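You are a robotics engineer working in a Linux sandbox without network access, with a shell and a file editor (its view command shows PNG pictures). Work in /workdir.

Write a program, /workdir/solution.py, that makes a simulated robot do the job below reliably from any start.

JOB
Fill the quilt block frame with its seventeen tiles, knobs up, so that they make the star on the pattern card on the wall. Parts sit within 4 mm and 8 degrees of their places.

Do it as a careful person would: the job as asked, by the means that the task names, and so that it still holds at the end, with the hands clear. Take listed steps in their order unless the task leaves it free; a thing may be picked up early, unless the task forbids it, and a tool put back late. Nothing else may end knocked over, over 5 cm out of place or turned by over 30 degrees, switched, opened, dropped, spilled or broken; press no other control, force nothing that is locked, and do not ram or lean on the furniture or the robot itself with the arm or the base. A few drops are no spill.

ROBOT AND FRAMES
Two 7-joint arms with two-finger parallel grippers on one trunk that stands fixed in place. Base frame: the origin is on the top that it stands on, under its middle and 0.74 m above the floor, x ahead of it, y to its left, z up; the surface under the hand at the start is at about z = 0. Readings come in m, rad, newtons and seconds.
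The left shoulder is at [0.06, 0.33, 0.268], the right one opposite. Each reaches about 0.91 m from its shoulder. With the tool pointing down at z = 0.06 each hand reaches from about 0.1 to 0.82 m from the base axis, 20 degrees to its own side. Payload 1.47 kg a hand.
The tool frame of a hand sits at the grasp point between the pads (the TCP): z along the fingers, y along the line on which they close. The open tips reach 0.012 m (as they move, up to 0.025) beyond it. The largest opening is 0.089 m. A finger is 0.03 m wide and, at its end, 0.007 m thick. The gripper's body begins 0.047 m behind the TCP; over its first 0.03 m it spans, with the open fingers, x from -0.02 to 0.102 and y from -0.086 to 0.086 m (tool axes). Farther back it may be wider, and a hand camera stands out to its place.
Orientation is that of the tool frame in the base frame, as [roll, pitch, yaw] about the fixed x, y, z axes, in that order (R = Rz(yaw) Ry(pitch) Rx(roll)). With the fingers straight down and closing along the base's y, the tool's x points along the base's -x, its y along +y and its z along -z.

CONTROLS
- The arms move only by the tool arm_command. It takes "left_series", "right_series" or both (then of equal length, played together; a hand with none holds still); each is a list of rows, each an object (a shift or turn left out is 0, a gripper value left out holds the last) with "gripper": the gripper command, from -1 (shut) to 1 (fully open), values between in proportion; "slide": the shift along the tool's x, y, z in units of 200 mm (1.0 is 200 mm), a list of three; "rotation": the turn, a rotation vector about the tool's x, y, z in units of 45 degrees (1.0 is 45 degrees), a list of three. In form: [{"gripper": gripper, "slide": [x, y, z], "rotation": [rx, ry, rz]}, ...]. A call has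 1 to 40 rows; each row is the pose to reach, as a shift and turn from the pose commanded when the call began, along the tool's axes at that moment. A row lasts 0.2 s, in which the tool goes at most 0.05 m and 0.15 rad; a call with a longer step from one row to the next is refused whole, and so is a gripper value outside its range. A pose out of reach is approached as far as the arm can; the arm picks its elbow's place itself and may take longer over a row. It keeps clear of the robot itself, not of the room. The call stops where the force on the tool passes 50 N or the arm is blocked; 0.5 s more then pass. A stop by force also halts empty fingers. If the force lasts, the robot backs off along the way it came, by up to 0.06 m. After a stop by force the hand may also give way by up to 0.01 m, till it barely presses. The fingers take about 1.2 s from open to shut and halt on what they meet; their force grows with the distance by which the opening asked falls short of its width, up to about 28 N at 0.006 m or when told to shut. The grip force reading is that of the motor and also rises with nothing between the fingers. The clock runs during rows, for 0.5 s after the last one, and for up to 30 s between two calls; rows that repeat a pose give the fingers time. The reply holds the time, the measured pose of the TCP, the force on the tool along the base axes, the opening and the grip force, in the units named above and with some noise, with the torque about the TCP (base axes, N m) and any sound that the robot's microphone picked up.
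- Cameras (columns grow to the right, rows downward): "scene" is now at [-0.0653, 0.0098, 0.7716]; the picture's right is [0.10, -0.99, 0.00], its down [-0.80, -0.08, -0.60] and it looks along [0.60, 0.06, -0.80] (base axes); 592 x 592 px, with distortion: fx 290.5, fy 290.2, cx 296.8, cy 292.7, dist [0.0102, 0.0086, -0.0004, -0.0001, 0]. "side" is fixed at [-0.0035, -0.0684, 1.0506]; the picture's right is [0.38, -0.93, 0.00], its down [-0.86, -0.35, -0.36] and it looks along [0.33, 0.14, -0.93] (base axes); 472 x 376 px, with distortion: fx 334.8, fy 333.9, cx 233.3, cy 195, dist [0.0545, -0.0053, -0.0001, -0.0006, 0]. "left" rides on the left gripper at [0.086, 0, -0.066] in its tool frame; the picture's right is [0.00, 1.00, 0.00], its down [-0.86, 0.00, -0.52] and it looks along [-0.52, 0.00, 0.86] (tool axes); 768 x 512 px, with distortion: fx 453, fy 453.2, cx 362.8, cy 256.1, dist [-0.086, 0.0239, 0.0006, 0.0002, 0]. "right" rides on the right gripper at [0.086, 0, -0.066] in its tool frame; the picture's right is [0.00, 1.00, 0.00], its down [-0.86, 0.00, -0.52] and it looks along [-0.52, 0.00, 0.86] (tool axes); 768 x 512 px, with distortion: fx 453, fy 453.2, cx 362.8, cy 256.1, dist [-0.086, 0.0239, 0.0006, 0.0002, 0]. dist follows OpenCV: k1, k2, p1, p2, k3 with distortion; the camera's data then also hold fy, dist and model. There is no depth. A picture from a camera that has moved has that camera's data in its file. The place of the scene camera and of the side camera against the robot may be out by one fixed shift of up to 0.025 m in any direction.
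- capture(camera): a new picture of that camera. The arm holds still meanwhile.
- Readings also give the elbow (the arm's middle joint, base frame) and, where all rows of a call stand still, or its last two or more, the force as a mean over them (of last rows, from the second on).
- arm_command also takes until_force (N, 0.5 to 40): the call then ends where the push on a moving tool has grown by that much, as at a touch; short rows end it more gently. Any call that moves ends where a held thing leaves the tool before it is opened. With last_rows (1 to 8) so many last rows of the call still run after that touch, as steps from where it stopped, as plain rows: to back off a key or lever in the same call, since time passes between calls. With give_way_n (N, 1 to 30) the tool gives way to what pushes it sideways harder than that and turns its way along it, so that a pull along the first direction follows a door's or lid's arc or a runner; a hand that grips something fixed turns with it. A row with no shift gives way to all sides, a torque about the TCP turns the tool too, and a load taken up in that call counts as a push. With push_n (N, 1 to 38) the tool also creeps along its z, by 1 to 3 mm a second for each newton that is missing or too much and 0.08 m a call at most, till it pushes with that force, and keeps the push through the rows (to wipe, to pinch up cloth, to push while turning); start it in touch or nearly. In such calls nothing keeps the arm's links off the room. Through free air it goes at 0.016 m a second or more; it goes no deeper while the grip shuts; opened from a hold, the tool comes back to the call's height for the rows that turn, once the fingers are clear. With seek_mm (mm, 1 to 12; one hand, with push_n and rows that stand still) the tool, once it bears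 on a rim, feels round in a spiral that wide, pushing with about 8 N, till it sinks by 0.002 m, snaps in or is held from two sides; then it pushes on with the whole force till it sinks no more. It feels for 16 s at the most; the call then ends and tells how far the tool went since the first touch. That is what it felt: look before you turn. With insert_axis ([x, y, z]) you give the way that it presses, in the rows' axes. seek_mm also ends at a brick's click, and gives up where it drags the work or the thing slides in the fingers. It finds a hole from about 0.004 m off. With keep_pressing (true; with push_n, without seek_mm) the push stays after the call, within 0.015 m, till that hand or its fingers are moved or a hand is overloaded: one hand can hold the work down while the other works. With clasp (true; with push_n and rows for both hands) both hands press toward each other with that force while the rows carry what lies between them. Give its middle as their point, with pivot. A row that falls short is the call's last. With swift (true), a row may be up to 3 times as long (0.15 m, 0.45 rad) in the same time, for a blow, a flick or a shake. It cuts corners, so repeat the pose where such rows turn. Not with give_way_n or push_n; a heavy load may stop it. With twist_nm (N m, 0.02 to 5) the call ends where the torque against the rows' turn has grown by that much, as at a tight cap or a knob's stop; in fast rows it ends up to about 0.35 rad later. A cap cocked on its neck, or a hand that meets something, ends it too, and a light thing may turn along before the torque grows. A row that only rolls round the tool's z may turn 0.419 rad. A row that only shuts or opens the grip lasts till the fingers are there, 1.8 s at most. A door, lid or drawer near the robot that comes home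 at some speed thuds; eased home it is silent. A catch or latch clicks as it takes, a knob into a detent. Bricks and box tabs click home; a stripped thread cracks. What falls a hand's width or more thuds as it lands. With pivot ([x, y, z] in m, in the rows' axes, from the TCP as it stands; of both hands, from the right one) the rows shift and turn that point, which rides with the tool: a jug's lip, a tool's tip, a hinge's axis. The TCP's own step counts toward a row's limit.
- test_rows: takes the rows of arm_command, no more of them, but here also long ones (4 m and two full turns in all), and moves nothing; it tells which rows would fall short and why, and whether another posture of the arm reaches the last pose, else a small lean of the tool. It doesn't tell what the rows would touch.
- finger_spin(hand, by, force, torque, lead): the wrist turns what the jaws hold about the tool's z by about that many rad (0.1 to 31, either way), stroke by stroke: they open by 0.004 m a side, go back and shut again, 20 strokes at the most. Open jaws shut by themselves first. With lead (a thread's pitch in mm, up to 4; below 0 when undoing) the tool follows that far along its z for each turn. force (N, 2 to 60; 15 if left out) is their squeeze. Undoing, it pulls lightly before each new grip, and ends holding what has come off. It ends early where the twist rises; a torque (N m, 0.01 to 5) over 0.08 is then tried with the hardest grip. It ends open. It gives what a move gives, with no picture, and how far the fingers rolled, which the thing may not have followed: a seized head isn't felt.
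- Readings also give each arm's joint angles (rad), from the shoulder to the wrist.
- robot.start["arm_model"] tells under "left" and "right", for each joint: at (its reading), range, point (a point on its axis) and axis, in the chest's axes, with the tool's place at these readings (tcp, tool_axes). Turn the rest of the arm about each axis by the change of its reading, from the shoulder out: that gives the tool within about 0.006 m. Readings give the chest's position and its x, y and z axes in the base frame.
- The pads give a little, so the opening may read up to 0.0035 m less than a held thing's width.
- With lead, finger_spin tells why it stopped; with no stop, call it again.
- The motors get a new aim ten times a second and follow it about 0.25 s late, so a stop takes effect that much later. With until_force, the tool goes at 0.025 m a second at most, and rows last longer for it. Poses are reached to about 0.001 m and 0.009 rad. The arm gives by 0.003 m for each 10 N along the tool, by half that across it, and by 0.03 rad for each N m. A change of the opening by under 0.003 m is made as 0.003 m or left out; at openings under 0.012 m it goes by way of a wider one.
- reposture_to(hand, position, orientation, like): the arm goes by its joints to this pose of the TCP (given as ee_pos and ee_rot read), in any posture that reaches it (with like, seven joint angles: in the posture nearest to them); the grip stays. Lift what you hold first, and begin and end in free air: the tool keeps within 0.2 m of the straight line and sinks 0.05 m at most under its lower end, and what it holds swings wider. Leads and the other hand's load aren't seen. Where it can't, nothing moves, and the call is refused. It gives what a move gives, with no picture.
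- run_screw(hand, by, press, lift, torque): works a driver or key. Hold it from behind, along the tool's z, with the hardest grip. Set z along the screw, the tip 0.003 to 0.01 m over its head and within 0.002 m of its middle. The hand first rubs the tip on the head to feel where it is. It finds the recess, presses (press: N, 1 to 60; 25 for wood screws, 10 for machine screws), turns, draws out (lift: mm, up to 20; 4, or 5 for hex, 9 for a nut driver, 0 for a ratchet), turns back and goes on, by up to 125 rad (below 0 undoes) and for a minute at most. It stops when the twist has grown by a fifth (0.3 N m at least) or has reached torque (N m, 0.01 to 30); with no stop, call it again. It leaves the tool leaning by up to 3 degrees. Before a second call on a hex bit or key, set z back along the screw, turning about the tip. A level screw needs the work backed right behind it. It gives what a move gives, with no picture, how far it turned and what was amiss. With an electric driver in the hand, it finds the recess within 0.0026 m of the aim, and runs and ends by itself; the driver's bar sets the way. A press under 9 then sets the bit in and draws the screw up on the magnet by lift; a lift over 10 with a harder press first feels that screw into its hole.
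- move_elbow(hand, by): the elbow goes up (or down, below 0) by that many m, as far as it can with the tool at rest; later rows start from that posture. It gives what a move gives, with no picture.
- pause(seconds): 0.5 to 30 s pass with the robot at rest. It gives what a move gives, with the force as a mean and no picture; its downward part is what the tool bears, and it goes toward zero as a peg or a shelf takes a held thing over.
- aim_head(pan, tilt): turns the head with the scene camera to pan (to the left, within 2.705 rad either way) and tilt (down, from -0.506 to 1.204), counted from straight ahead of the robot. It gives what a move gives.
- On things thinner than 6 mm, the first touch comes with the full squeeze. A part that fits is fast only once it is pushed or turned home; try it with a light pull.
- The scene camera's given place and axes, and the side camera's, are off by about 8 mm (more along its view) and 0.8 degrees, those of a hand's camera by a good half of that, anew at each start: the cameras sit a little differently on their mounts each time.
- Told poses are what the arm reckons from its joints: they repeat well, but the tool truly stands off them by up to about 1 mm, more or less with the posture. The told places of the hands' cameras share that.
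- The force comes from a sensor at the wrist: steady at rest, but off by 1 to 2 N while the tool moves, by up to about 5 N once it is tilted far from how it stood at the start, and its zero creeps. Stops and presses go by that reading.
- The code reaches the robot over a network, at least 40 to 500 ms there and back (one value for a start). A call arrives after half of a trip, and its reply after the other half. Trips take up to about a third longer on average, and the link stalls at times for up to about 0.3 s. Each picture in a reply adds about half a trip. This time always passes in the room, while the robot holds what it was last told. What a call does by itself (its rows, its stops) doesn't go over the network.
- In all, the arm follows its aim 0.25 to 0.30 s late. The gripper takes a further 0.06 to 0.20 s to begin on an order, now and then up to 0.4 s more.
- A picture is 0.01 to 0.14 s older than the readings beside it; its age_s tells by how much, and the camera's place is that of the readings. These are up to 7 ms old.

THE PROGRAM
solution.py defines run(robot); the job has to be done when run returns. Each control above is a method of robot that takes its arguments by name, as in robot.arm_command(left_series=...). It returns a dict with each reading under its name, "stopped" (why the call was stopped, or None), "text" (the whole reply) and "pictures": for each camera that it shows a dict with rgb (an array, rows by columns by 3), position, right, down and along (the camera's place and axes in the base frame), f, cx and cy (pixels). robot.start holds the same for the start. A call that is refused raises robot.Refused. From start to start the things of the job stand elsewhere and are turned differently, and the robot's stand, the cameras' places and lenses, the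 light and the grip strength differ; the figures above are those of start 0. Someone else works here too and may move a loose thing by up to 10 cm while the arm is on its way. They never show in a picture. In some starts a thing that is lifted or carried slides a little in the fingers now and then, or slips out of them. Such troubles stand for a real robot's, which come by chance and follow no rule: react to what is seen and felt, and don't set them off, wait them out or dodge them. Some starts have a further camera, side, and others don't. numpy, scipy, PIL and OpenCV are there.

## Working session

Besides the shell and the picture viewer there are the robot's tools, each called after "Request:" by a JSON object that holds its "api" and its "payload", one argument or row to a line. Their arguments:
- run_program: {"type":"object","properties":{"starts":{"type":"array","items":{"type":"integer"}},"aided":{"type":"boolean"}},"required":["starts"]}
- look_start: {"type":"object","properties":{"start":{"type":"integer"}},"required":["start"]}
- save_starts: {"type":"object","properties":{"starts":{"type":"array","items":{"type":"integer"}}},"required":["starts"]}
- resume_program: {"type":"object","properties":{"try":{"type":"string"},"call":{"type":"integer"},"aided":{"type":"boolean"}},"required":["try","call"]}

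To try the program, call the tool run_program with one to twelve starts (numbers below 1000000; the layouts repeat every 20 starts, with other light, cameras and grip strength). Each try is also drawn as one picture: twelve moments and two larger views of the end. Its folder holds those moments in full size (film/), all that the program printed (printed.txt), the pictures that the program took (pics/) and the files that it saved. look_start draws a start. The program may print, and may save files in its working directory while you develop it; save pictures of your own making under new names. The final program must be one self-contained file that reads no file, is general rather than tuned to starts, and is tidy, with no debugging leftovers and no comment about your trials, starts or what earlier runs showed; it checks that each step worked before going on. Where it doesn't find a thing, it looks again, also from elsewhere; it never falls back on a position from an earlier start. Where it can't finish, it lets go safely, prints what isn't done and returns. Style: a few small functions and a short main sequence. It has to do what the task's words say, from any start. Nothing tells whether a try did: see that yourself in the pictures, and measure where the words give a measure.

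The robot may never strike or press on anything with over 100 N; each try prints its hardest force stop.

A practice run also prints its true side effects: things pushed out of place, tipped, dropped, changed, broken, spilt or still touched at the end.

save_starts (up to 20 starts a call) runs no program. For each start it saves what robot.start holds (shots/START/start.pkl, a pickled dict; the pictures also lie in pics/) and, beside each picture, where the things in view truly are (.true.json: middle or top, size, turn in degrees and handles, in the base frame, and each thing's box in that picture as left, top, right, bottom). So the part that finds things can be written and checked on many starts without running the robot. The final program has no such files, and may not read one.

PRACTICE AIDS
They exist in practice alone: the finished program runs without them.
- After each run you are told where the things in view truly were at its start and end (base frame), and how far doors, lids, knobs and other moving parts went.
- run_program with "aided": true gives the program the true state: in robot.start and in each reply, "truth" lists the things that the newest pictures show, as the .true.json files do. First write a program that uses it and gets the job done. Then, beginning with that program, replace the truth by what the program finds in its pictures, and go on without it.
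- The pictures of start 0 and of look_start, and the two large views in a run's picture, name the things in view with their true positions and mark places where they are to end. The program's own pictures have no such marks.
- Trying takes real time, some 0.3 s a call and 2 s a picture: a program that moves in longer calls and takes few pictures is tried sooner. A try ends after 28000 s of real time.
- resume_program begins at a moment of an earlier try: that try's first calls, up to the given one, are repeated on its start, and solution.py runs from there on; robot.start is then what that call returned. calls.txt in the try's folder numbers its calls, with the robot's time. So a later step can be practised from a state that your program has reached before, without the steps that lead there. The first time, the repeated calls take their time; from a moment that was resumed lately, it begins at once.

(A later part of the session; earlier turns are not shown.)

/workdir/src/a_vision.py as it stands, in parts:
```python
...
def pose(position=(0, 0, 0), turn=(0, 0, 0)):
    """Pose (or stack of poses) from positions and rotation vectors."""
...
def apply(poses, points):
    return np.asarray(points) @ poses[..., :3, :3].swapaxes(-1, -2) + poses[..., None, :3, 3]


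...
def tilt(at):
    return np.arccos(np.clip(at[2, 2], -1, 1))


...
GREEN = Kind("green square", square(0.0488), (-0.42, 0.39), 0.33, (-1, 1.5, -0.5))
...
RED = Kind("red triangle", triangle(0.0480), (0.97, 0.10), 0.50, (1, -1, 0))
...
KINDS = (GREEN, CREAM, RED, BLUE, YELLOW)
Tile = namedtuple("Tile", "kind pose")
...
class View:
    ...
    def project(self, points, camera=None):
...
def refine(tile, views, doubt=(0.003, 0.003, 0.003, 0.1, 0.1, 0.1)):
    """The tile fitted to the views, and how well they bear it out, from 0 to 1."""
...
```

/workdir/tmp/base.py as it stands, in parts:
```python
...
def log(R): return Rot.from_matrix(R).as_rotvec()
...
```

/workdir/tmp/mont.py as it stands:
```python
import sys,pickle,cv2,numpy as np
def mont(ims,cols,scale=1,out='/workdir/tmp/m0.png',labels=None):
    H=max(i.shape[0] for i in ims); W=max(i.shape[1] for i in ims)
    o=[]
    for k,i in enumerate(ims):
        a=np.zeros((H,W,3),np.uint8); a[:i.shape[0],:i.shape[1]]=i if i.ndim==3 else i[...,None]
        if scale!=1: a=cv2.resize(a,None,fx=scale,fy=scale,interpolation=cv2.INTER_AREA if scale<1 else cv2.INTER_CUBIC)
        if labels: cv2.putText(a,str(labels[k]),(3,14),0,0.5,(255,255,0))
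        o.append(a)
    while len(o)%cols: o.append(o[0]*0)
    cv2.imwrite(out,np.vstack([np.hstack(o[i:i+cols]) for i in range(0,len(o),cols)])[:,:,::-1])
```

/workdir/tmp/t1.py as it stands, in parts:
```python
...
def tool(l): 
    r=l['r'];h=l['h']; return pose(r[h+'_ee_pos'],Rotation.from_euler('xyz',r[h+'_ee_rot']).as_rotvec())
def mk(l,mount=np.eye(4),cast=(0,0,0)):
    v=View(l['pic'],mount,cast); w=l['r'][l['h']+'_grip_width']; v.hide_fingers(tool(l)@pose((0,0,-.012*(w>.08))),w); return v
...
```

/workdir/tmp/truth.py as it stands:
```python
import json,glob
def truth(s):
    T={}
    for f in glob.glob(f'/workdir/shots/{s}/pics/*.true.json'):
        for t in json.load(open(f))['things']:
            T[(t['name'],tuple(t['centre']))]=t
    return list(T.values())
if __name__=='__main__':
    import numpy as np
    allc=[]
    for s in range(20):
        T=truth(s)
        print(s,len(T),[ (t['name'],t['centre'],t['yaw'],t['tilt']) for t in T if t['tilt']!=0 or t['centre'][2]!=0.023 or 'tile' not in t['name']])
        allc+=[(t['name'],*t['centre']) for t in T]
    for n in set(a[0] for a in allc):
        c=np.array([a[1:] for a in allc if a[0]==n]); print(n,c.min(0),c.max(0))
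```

View /workdir/start0/pics/000_scene.png

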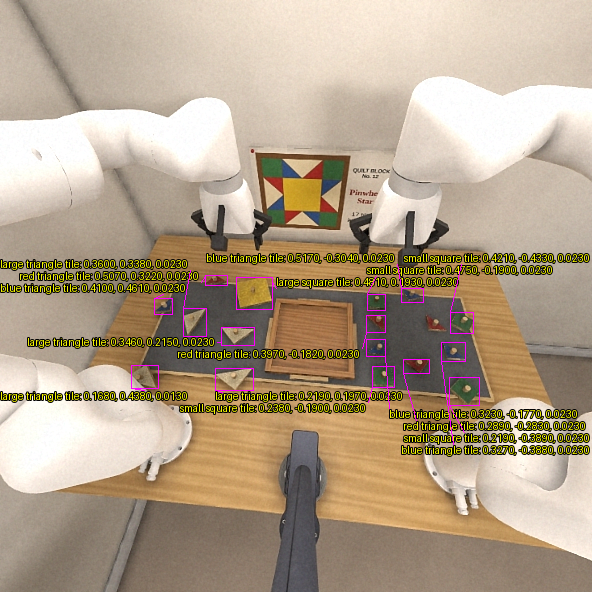

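```bash
cd /workdir && python3 - <<'E'
import pickle,sys
sys.path.insert(0,'tmp')
from mont import mont
L=pickle.load(open('runs/006_start0/log.pkl','rb'))
print([l['tag'] for l in L])
L2=pickle.load(open('runs/005_start13/log.pkl','rb'))
print([(l['h'],l['tag']) for l in L2])
S=[l for l in L2 if l['tag']=='survey' and l['h']=='left']
mont([L[0]['pic']['rgb'],L[2]['pic']['rgb'],L[17]['pic']['rgb'],S[1]['pic']['rgb']],2,1)
d=pickle.load(open('shots/0/start.pkl','rb'))
print(d.keys()); print(d['arm_model'])
E
cat runs/006_start0/out.txt | head -40 | cut -c1-260; nproc
```

```text
['look', 'grip', 'held', 'look', 'grip', 'held', 'look', 'grip', 'held', 'look', 'grip', 'held', 'look', 'grip', 'held', 'look', 'grip', 'held', 'look', 'grip', 'held', 'look', 'grip', 'held', 'look', 'grip', 'held', 'look', 'grip', 'held']
[('left', 'survey'), ('right', 'survey'), ('scene', ''), ('left', 'frame'), ('left', 'frame'), ('left', 'frame'), ('left', 'frame'), ('left', 'frame'), ('left', 'frame'), ('left', 'frame'), ('left', 'frame'), ('left', 'survey'), ('left', 'survey'), ('left', 'survey'), ('left', 'survey'), ('left', 'survey'), ('right', 'frame'), ('right', 'frame'), ('right', 'frame'), ('right', 'frame'), ('right', 'frame'), ('right', 'frame'), ('right', 'frame'), ('right', 'frame'), ('right', 'survey'), ('right', 'survey'), ('right', 'survey'), ('right', 'survey'), ('right', 'survey')]
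dict_keys(['stopped', 'text', 'clock', 'left_ee_pos', 'left_ee_rot', 'left_wrist_force', 'left_ft_torque', 'left_grip_width', 'left_finger_force', 'left_joint angles', 'left_elbow', 'right_ee_pos', 'right_ee_rot', 'right_wrist_force', 'right_ft_torque', 'right_grip_width', 'right_finger_force', 'right_joint angles', 'right_elbow', 'chest position', 'chest axes', 'head pan, tilt', 'pictures', 'arm_model'])
{'left': {'at': [0.67876, -0.29915, -0.26145, 2.16752, -0.08081, 1.26519, -2.69025], 'range': [[-3.05433, 3.05433], [-2.02458, 2.05949], [-3.05433, 3.05433], [-0.05236, 3.15905], [-3.05433, 3.05433], [-1.65806, 3.10669], [-3.05433, 3.05433]], 'point': [[0.06, 0.33, 0.0], [0.06, 0.33, 0.0], [-0.0072, 0.3842, 0.28], [0.039, 0.3643, 0.295], [0.3564, 0.2169, 0.2654], [0.3564, 0.2169, 0.2654], [0.4247, 0.1837, 0.1683]], 'axis': [[0.0, 0.0, -1.0], [0.6279, 0.7783, 0.0], [0.2293, -0.185, -0.9556], [0.4143, 0.907, -0.0762], [-0.8574, 0.417, 0.3015], [0.4376, 0.8992, 0.0007], [0.0002, -0.0009, 1.0]], 'slides': [False, False, False, False, False, False, False], 'tcp': [0.4247, 0.1839, 0.0185], 'tool_axes': [[-1.0, 0.0016, 0.0002], [0.0016, 1.0, 0.0009], [-0.0002, 0.0009, -1.0]]}, 'right': {'at': [1.05418, -0.44855, -0.3934, 2.12494, -0.1686, 1.43676, -2.42182], 'range': [[-3.05433, 3.05433], [-2.02458, 2.05949], [-3.05433, 3.05433], [-0.05236, 3.15905], [-3.05433, 3.05433], [-1.65806, 3.10669], [-3.05433, 3.05433]], 'point': [[0.06, -0.33, 0.0], [0.06, -0.33, 0.0], [-0.0028, -0.4405, 0.264], [0.0363, -0.4124, 0.2851], [0.3079, -0.1919, 0.3151], [0.3079, -0.1919, 0.3151], [0.3651, -0.1418, 0.2181]], 'axis': [[0.0, 0.0, 1.0], [-0.8695, 0.4939, 0.0], [-0.2142, -0.3771, 0.901], [-0.6326, 0.7565, 0.1662], [0.7456, 0.6528, -0.1335], [-0.6588, 0.7524, -0.0001], [0.0002, 0.0, -1.0]], 'slides':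 [False, False, False, False, False, False, False], 'tcp': [0.3651, -0.1419, 0.0683], 'tool_axes': [[-1.0, 0.0006, -0.0002], [0.0006, 1.0, 0.0], [0.0002, 0.0, -1.0]]}}
  like [-0.0007 -0.5323  0.      2.4688 -0.0001  1.2051 -0.0005]
post left [0.38 0.33 0.25] err [-0.1  0.2  0.2] [-0.0036 -0.002   0.002 ] None rt 1.71 clk 3.8 [-0.005, -0.534, 0.002, 2.47, 0.003, 1.204, -0.003] F [-0.1, 0.2, 0.0] [-0.02, -0.02, 0.0] w 0.0889 0.1
  like [0.325  0.0413 0.     2.3124 0.0001 0.7879 0.3252]
post right [ 0.475 -0.19   0.125] err [-0.2 -0.4  0.1] [-0.0036  0.004   0.004 ] None rt 1.92 clk 7.7 [0.532, 0.045, -0.208, 2.309, 0.009, 0.794, 0.316] F [-0.1, -0.1, 0.6] [0.01, -0.02, 0.0] w 0.0889 0.1
TRUTH [0.475, -0.19, 0.023] -90.0 0
===== small square 0 0.35
move right [ 0.475  -0.19    0.0745] err [-0.2 -0.1  0.2] [-0.002 -0.005 -0.002] None rt 0.76 clk 9.5 [0.506, 0.148, -0.18, 2.356, 0.04, 0.635, -0.049] F [0.4, 0.0, 0.5] [-0.01, 0.06, 0.01] w 0.0255 0.0
move right [ 0.475  -0.19    0.0445] err [-0.8 -0.1 -0.2] [-0.0027 -0.0031 -0.002 ] None rt 0.82 clk 11.3 [0.497, 0.225, -0.166, 2.368, 0.066, 0.55, -0.068] F [0.0, -0.2, 0.9] [0.02, -0.01, 0.01] w 0.0255 0.1
move right [ 0.475  -0.19    0.0445] err [-0.8  0.  -0.2] [-0.0027 -0.0031 -0.002 ] None rt 1.35 clk 12.7 [0.497, 0.225, -0.166, 2.368, 0.066, 0.55, -0.068] F [-0.1, -0.1, 0.8] [0.01, -0.01, 0.01] w 0.0127 27.8
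TRUTH [0.475, -0.19, 0.023] -90.0 0
move right [ 0.475  -0.19    0.0795] err [-0.1 -0.1  0.2] [-0.002 -0.005 -0.002] None rt 2.0 clk 14.8 [0.501, 0.138, -0.175, 2.353, 0.035, 0.651, -0.045] F [0.3, -0.1, -0.1] [0.01, 0.04, -0.01] w 0.0127 27.8
TRUTH [0.475, -0.19, 0.058] -90.0 0
move right [ 0.475 -0.19   0.065] err [-0.1  0.1 -0.1] [-0.0008 -0.0024 -0.004 ] None rt 0.76 clk 15.7 [0.497, 0.175, -0.169, 2.36, 0.047, 0.609, -0.054] F [0.1, -0.4, 0.9] [0.05, 0.01, -0.01] w 0.0127 28.0
E [ 0.1 -0.1  0.1]
move right [ 0.4751 -0.1901  0.0651] err [-0.3  0.2 -0.2] [-0.0027 -0.0031 -0.002 ] None rt 0.65 clk 16.5 [0.497, 0.173, -0.169, 2.36, 0.045, 0.609, -0.054] F [0.2, -0.4, 0.3] [0.05, 0.03, 0.0] w 0.0127 28.1
E [ 0.2 -0.1  0.1]
move right [ 0.4753 -0.1902  0.0652] err [-0.4  0.3 -0.3] [-0.0027 -0.0031 -0.002 ] None rt 0.67 clk 17.3 [0.497, 0.173, -0.169, 2.36, 0.045, 0.609, -0.054] F [0.2, -0.1, 0.4] [0.01, 0.01, 0.0] w 0.0127 28.0
E [ 0.1 -0.1  0.1]
move right [ 0.4754 -0.1903  0.0653] err [-0.5  0.4 -0.4] [-0.0027 -0.0031 -0.002 ] None rt 0.68 clk 18.1 [0.497, 0.173, -0.169, 2.36, 0.045, 0.609, -0.054] F [0.2, -0.2, 0.5] [0.02, 0.03, 0.0] w 0.0127 27.8
move right [ 0.4754 -0.1903  0.04  ] err [0.3 0.6 4.1] [-0.0027 -0.0031 -0.002 ] stopped in row 9 (right hand): the force on the tool changed by as much as was asked; the commanded pose now lies on the row's line, as far along as the tool got rt 2.63 clk 20.6 
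move right [ 0.4757 -0.1897  0.0441] err [ 0.   0.  -0.1] [0. 0. 0.] None rt 0.8 clk 21.8 [0.49, 0.229, -0.161, 2.365, 0.065, 0.55, -0.068] F [0.0, 0.0, 0.6] [0.0, 0.0, 0.01] w 0.0265 0.1
move right [ 0.475 -0.19   0.125] err [-0.5 -0.6 -0.1] [-0.0011  0.0017  0.004 ] None rt 0.52 clk 22.8 [0.492, 0.04, -0.169, 2.314, 0.009, 0.787, -0.037] F [-0.2, 0.4, 0.1] [-0.06, -0.04, 0.02] w 0.0265 0.0
  like [0.325  0.0413 0.     2.3124 0.0001 0.7879 0.3252]
post right [ 0.475 -0.19   0.125] err [-0.4  0.  -0.4] [ 0.0006  0.003  -0.005 ] None rt 0.62 clk 24.0 [0.496, 0.044, -0.171, 2.313, 0.012, 0.791, 0.321] F [0.2, 0.0, 0.5] [-0.02, 0.01, -0.01] w 0.0265 0.0
TRUTH [0.476, -0.19, 0.023] -90.0 0
===== small square 0 0.15
move right [ 0.476  -0.19    0.0745] err [ 0.4  0.4 -0.3] [-0.001   0.0029 -0.002 ] None rt 0.56 clk 25.2 [0.48, 0.157, -0.154, 2.344, 0.042, 0.646, 0.145] F [0.0, 0.2, 0.3] [-0.03, -0.03, 0.02] w 0.0265 0.1
move right [ 0.476  -0.19    0.0445] err [-0.4  0.6  0.1] [-0.001   0.0029 -0.003 ] None rt 0.93 clk 27.2 [0.473, 0.23, -0.143, 2.358, 0.063, 0.56, 0.133] F [0.0, -0.1, 0.3] [0.01, -0.01, 0.01] w 0.0265 0.1
move right [ 0.476  -0.19    0.0445] err [-0.1 -0.5 -0.1] [-0.001   0.0029 -0.003 ] None rt 1.25 clk 28.6 [0.471, 0.229, -0.145, 2.36, 0.063, 0.559, 0.131] F [-0.1, -0.5, 0.5] [0.05, -0.03, 0.0] w 0.0127 27.5
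TRUTH [0.476, -0.19, 0.023] -90.0 0
move right [ 0.476  -0.19    0.0795] err [ 0.1 -0.3  0.2] [-0.0009  0.0019 -0.002 ] None rt 2.08 clk 30.9 [0.475, 0.141, -0.15, 2.344, 0.035, 0.66, 0.15] F [-0.1, -0.3, 0.2] [0.05, -0.02, 0.01] w 0.0127 28.2
TRUTH [0.476, -0.19, 0.058] -90.0 0
move right [ 0.476 -0.19   0.065] err [-0.2 -0.3  0.2] [-0.001   0.0029 -0.003 ] None rt 0.69 clk 31.8 [0.471, 0.176, -0.147, 2.353, 0.045, 0.618, 0.143] F [0.0, -0.1, 0.4] [0.01, -0.01, 0.0] w 0.0127 27.7
E [ 0.2  0.3 -0.2]
move right [ 0.4762 -0.1897  0.0648] err [-0.3 -0.4  0.6] [-0.0009  0.0019 -0.003 ] None rt 0.66 clk 32.6 [0.471, 0.176, -0.147, 2.353, 0.045, 0.618, 0.143] F [0.4, -0.1, 1.1] [0.0, 0.04, 0.0] w 0.0127 28.2
E [ 0.1  0.1 -0.4]
move right [ 0.4763 -0.1896  0.0644] err [-0.3 -0.4  0.7] [-0.001   0.0029 -0.003 ] None rt 0.67 clk 33.4 [0.471, 0.178, -0.147, 2.351, 0.045, 0.618, 0.143] F [0.1, -0.2, 0.5] [0.03, 0.02, 0.01] w 0.0127 28.0
E [ 0.   0.  -0.1]
move right [ 0.4763 -0.1896  0.0643] err [-0.4 -0.4  0.7] [-0.001   0.0029 -0.003 ] None rt 0.62 clk 34.1 [0.471, 0.178, -0.147, 2.353, 0.045, 0.618, 0.143] F [0.1, -0.2, 0.4] [0.03, 0.01, 0.01] w 0.0127 28.2
move right [ 0.4763 -0.1896  0.04  ] err [0.1 0.6 4.4] [-0.001   0.0029 -0.002 ] stopped in row 9 (right hand): the force on the tool changed by as much as was asked; the commanded pose now lies on the row's line, as far along as the tool got rt 2.13 clk 36.6 
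2
```

View /workdir/tmp/m0.png

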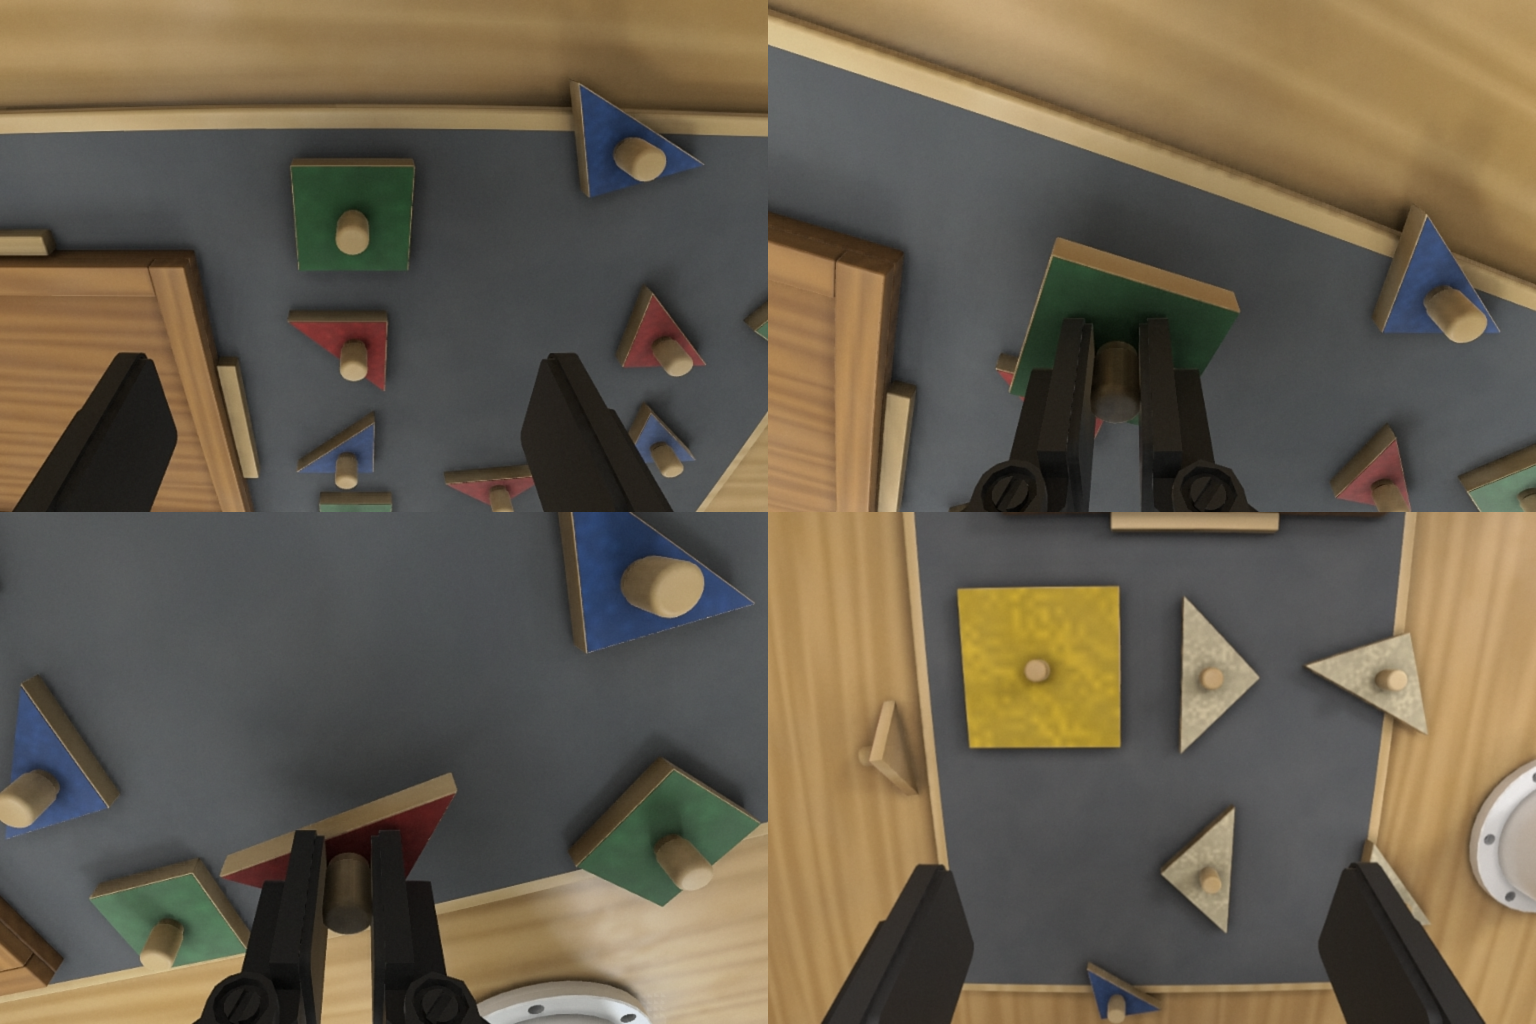

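```bash
cd /workdir && cat > tmp/t2.py <<'E'
import sys,pickle,time; sys.path[:0]=['/workdir/src','/workdir/tmp']
from t1 import *
C=pickle.load(open('/workdir/tmp/cal.pkl','rb'))
fr,mount,cast,F=C[0,'right']
L=pickle.load(open('/workdir/runs/006_start0/log.pkl','rb'))
ims=[]
def crop(v,pts,c,r=90,s=4):
    uv=v.project(np.array([c]))[0]; x0,y0=int(uv[0])-r,int(uv[1])-r
    M=np.float32([[s,0,-x0*s],[0,s,-y0*s]])
    im=cv2.warpAffine(np.uint8(255*(v.picture['rgb']/255.)**.6),M,(2*r*s,2*r*s),flags=cv2.INTER_CUBIC)
    for P,col in pts:
        for p in v.project(P): cv2.circle(im,(int(round((p[0]-x0)*s)),int(round((p[1]-y0)*s))),1,col,-1)
    return im
a=np.linspace(0,6.28,24); ring=np.c_[np.cos(a),np.sin(a),0*a]*.007
for i,k,c in ((0,GREEN,(.475,-.19)),(1,GREEN,(.475,-.19)),(15,RED,(.289,-.283)),(16,RED,(.289,-.283))):
    v=mk(L[i],mount,cast)
    p=min((p for kk,p in F if KINDS[kk] is k),key=lambda p:np.linalg.norm(p[:2,3]-c))
    t,s=refine(Tile(k,p),[v],(.003,.003,.003,.01,.01,.1)); print(p[:3,3],t.pose[:3,3],s,tilt(t.pose))
    T=tool(L[i]); w=L[i]['r']['right_grip_width']/2
    fing=np.array([(x,sg*w,z) for sg in(-1,1) for x,z in [(0,.025),(.005,.025),(.01,.025),(.015,.025),(.015,.02),(.015,.015),(.015,.01),(.015,.005),(.015,0)]])
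    ims.append(crop(v,[(apply(t.pose,k.points),(255,255,0)),(apply(t.pose,k.points-(0,0,.007)),(0,255,255)),(apply(t.pose,k.points-(0,0,.009)),(255,0,255)),(apply(t.pose,ring+(0,0,.018)),(255,0,255)),(apply(t.pose,ring+(0,0,.020)),(0,255,255)),(apply(T,fing),(255,0,0))],t.pose[:3,3],*((90,4) if i in(0,15) else (120,3))))
mont(ims,2)
E
python3 tmp/t2.py
```

```text
[ 0.4752 -0.1903  0.0193] [ 0.4741 -0.1903  0.0164] 1.0 0.0004950841486164487
[ 0.4752 -0.1903  0.0193] [ 0.4746 -0.1901  0.0175] 1.0 0.016619057516689795
[ 0.2784 -0.2842  0.0201] [ 0.2773 -0.2847  0.0175] 1.0 0.02638428354927885
[ 0.2784 -0.2842  0.0201] [ 0.2775 -0.2847  0.0179] 1.0 0.02544116105008571
```

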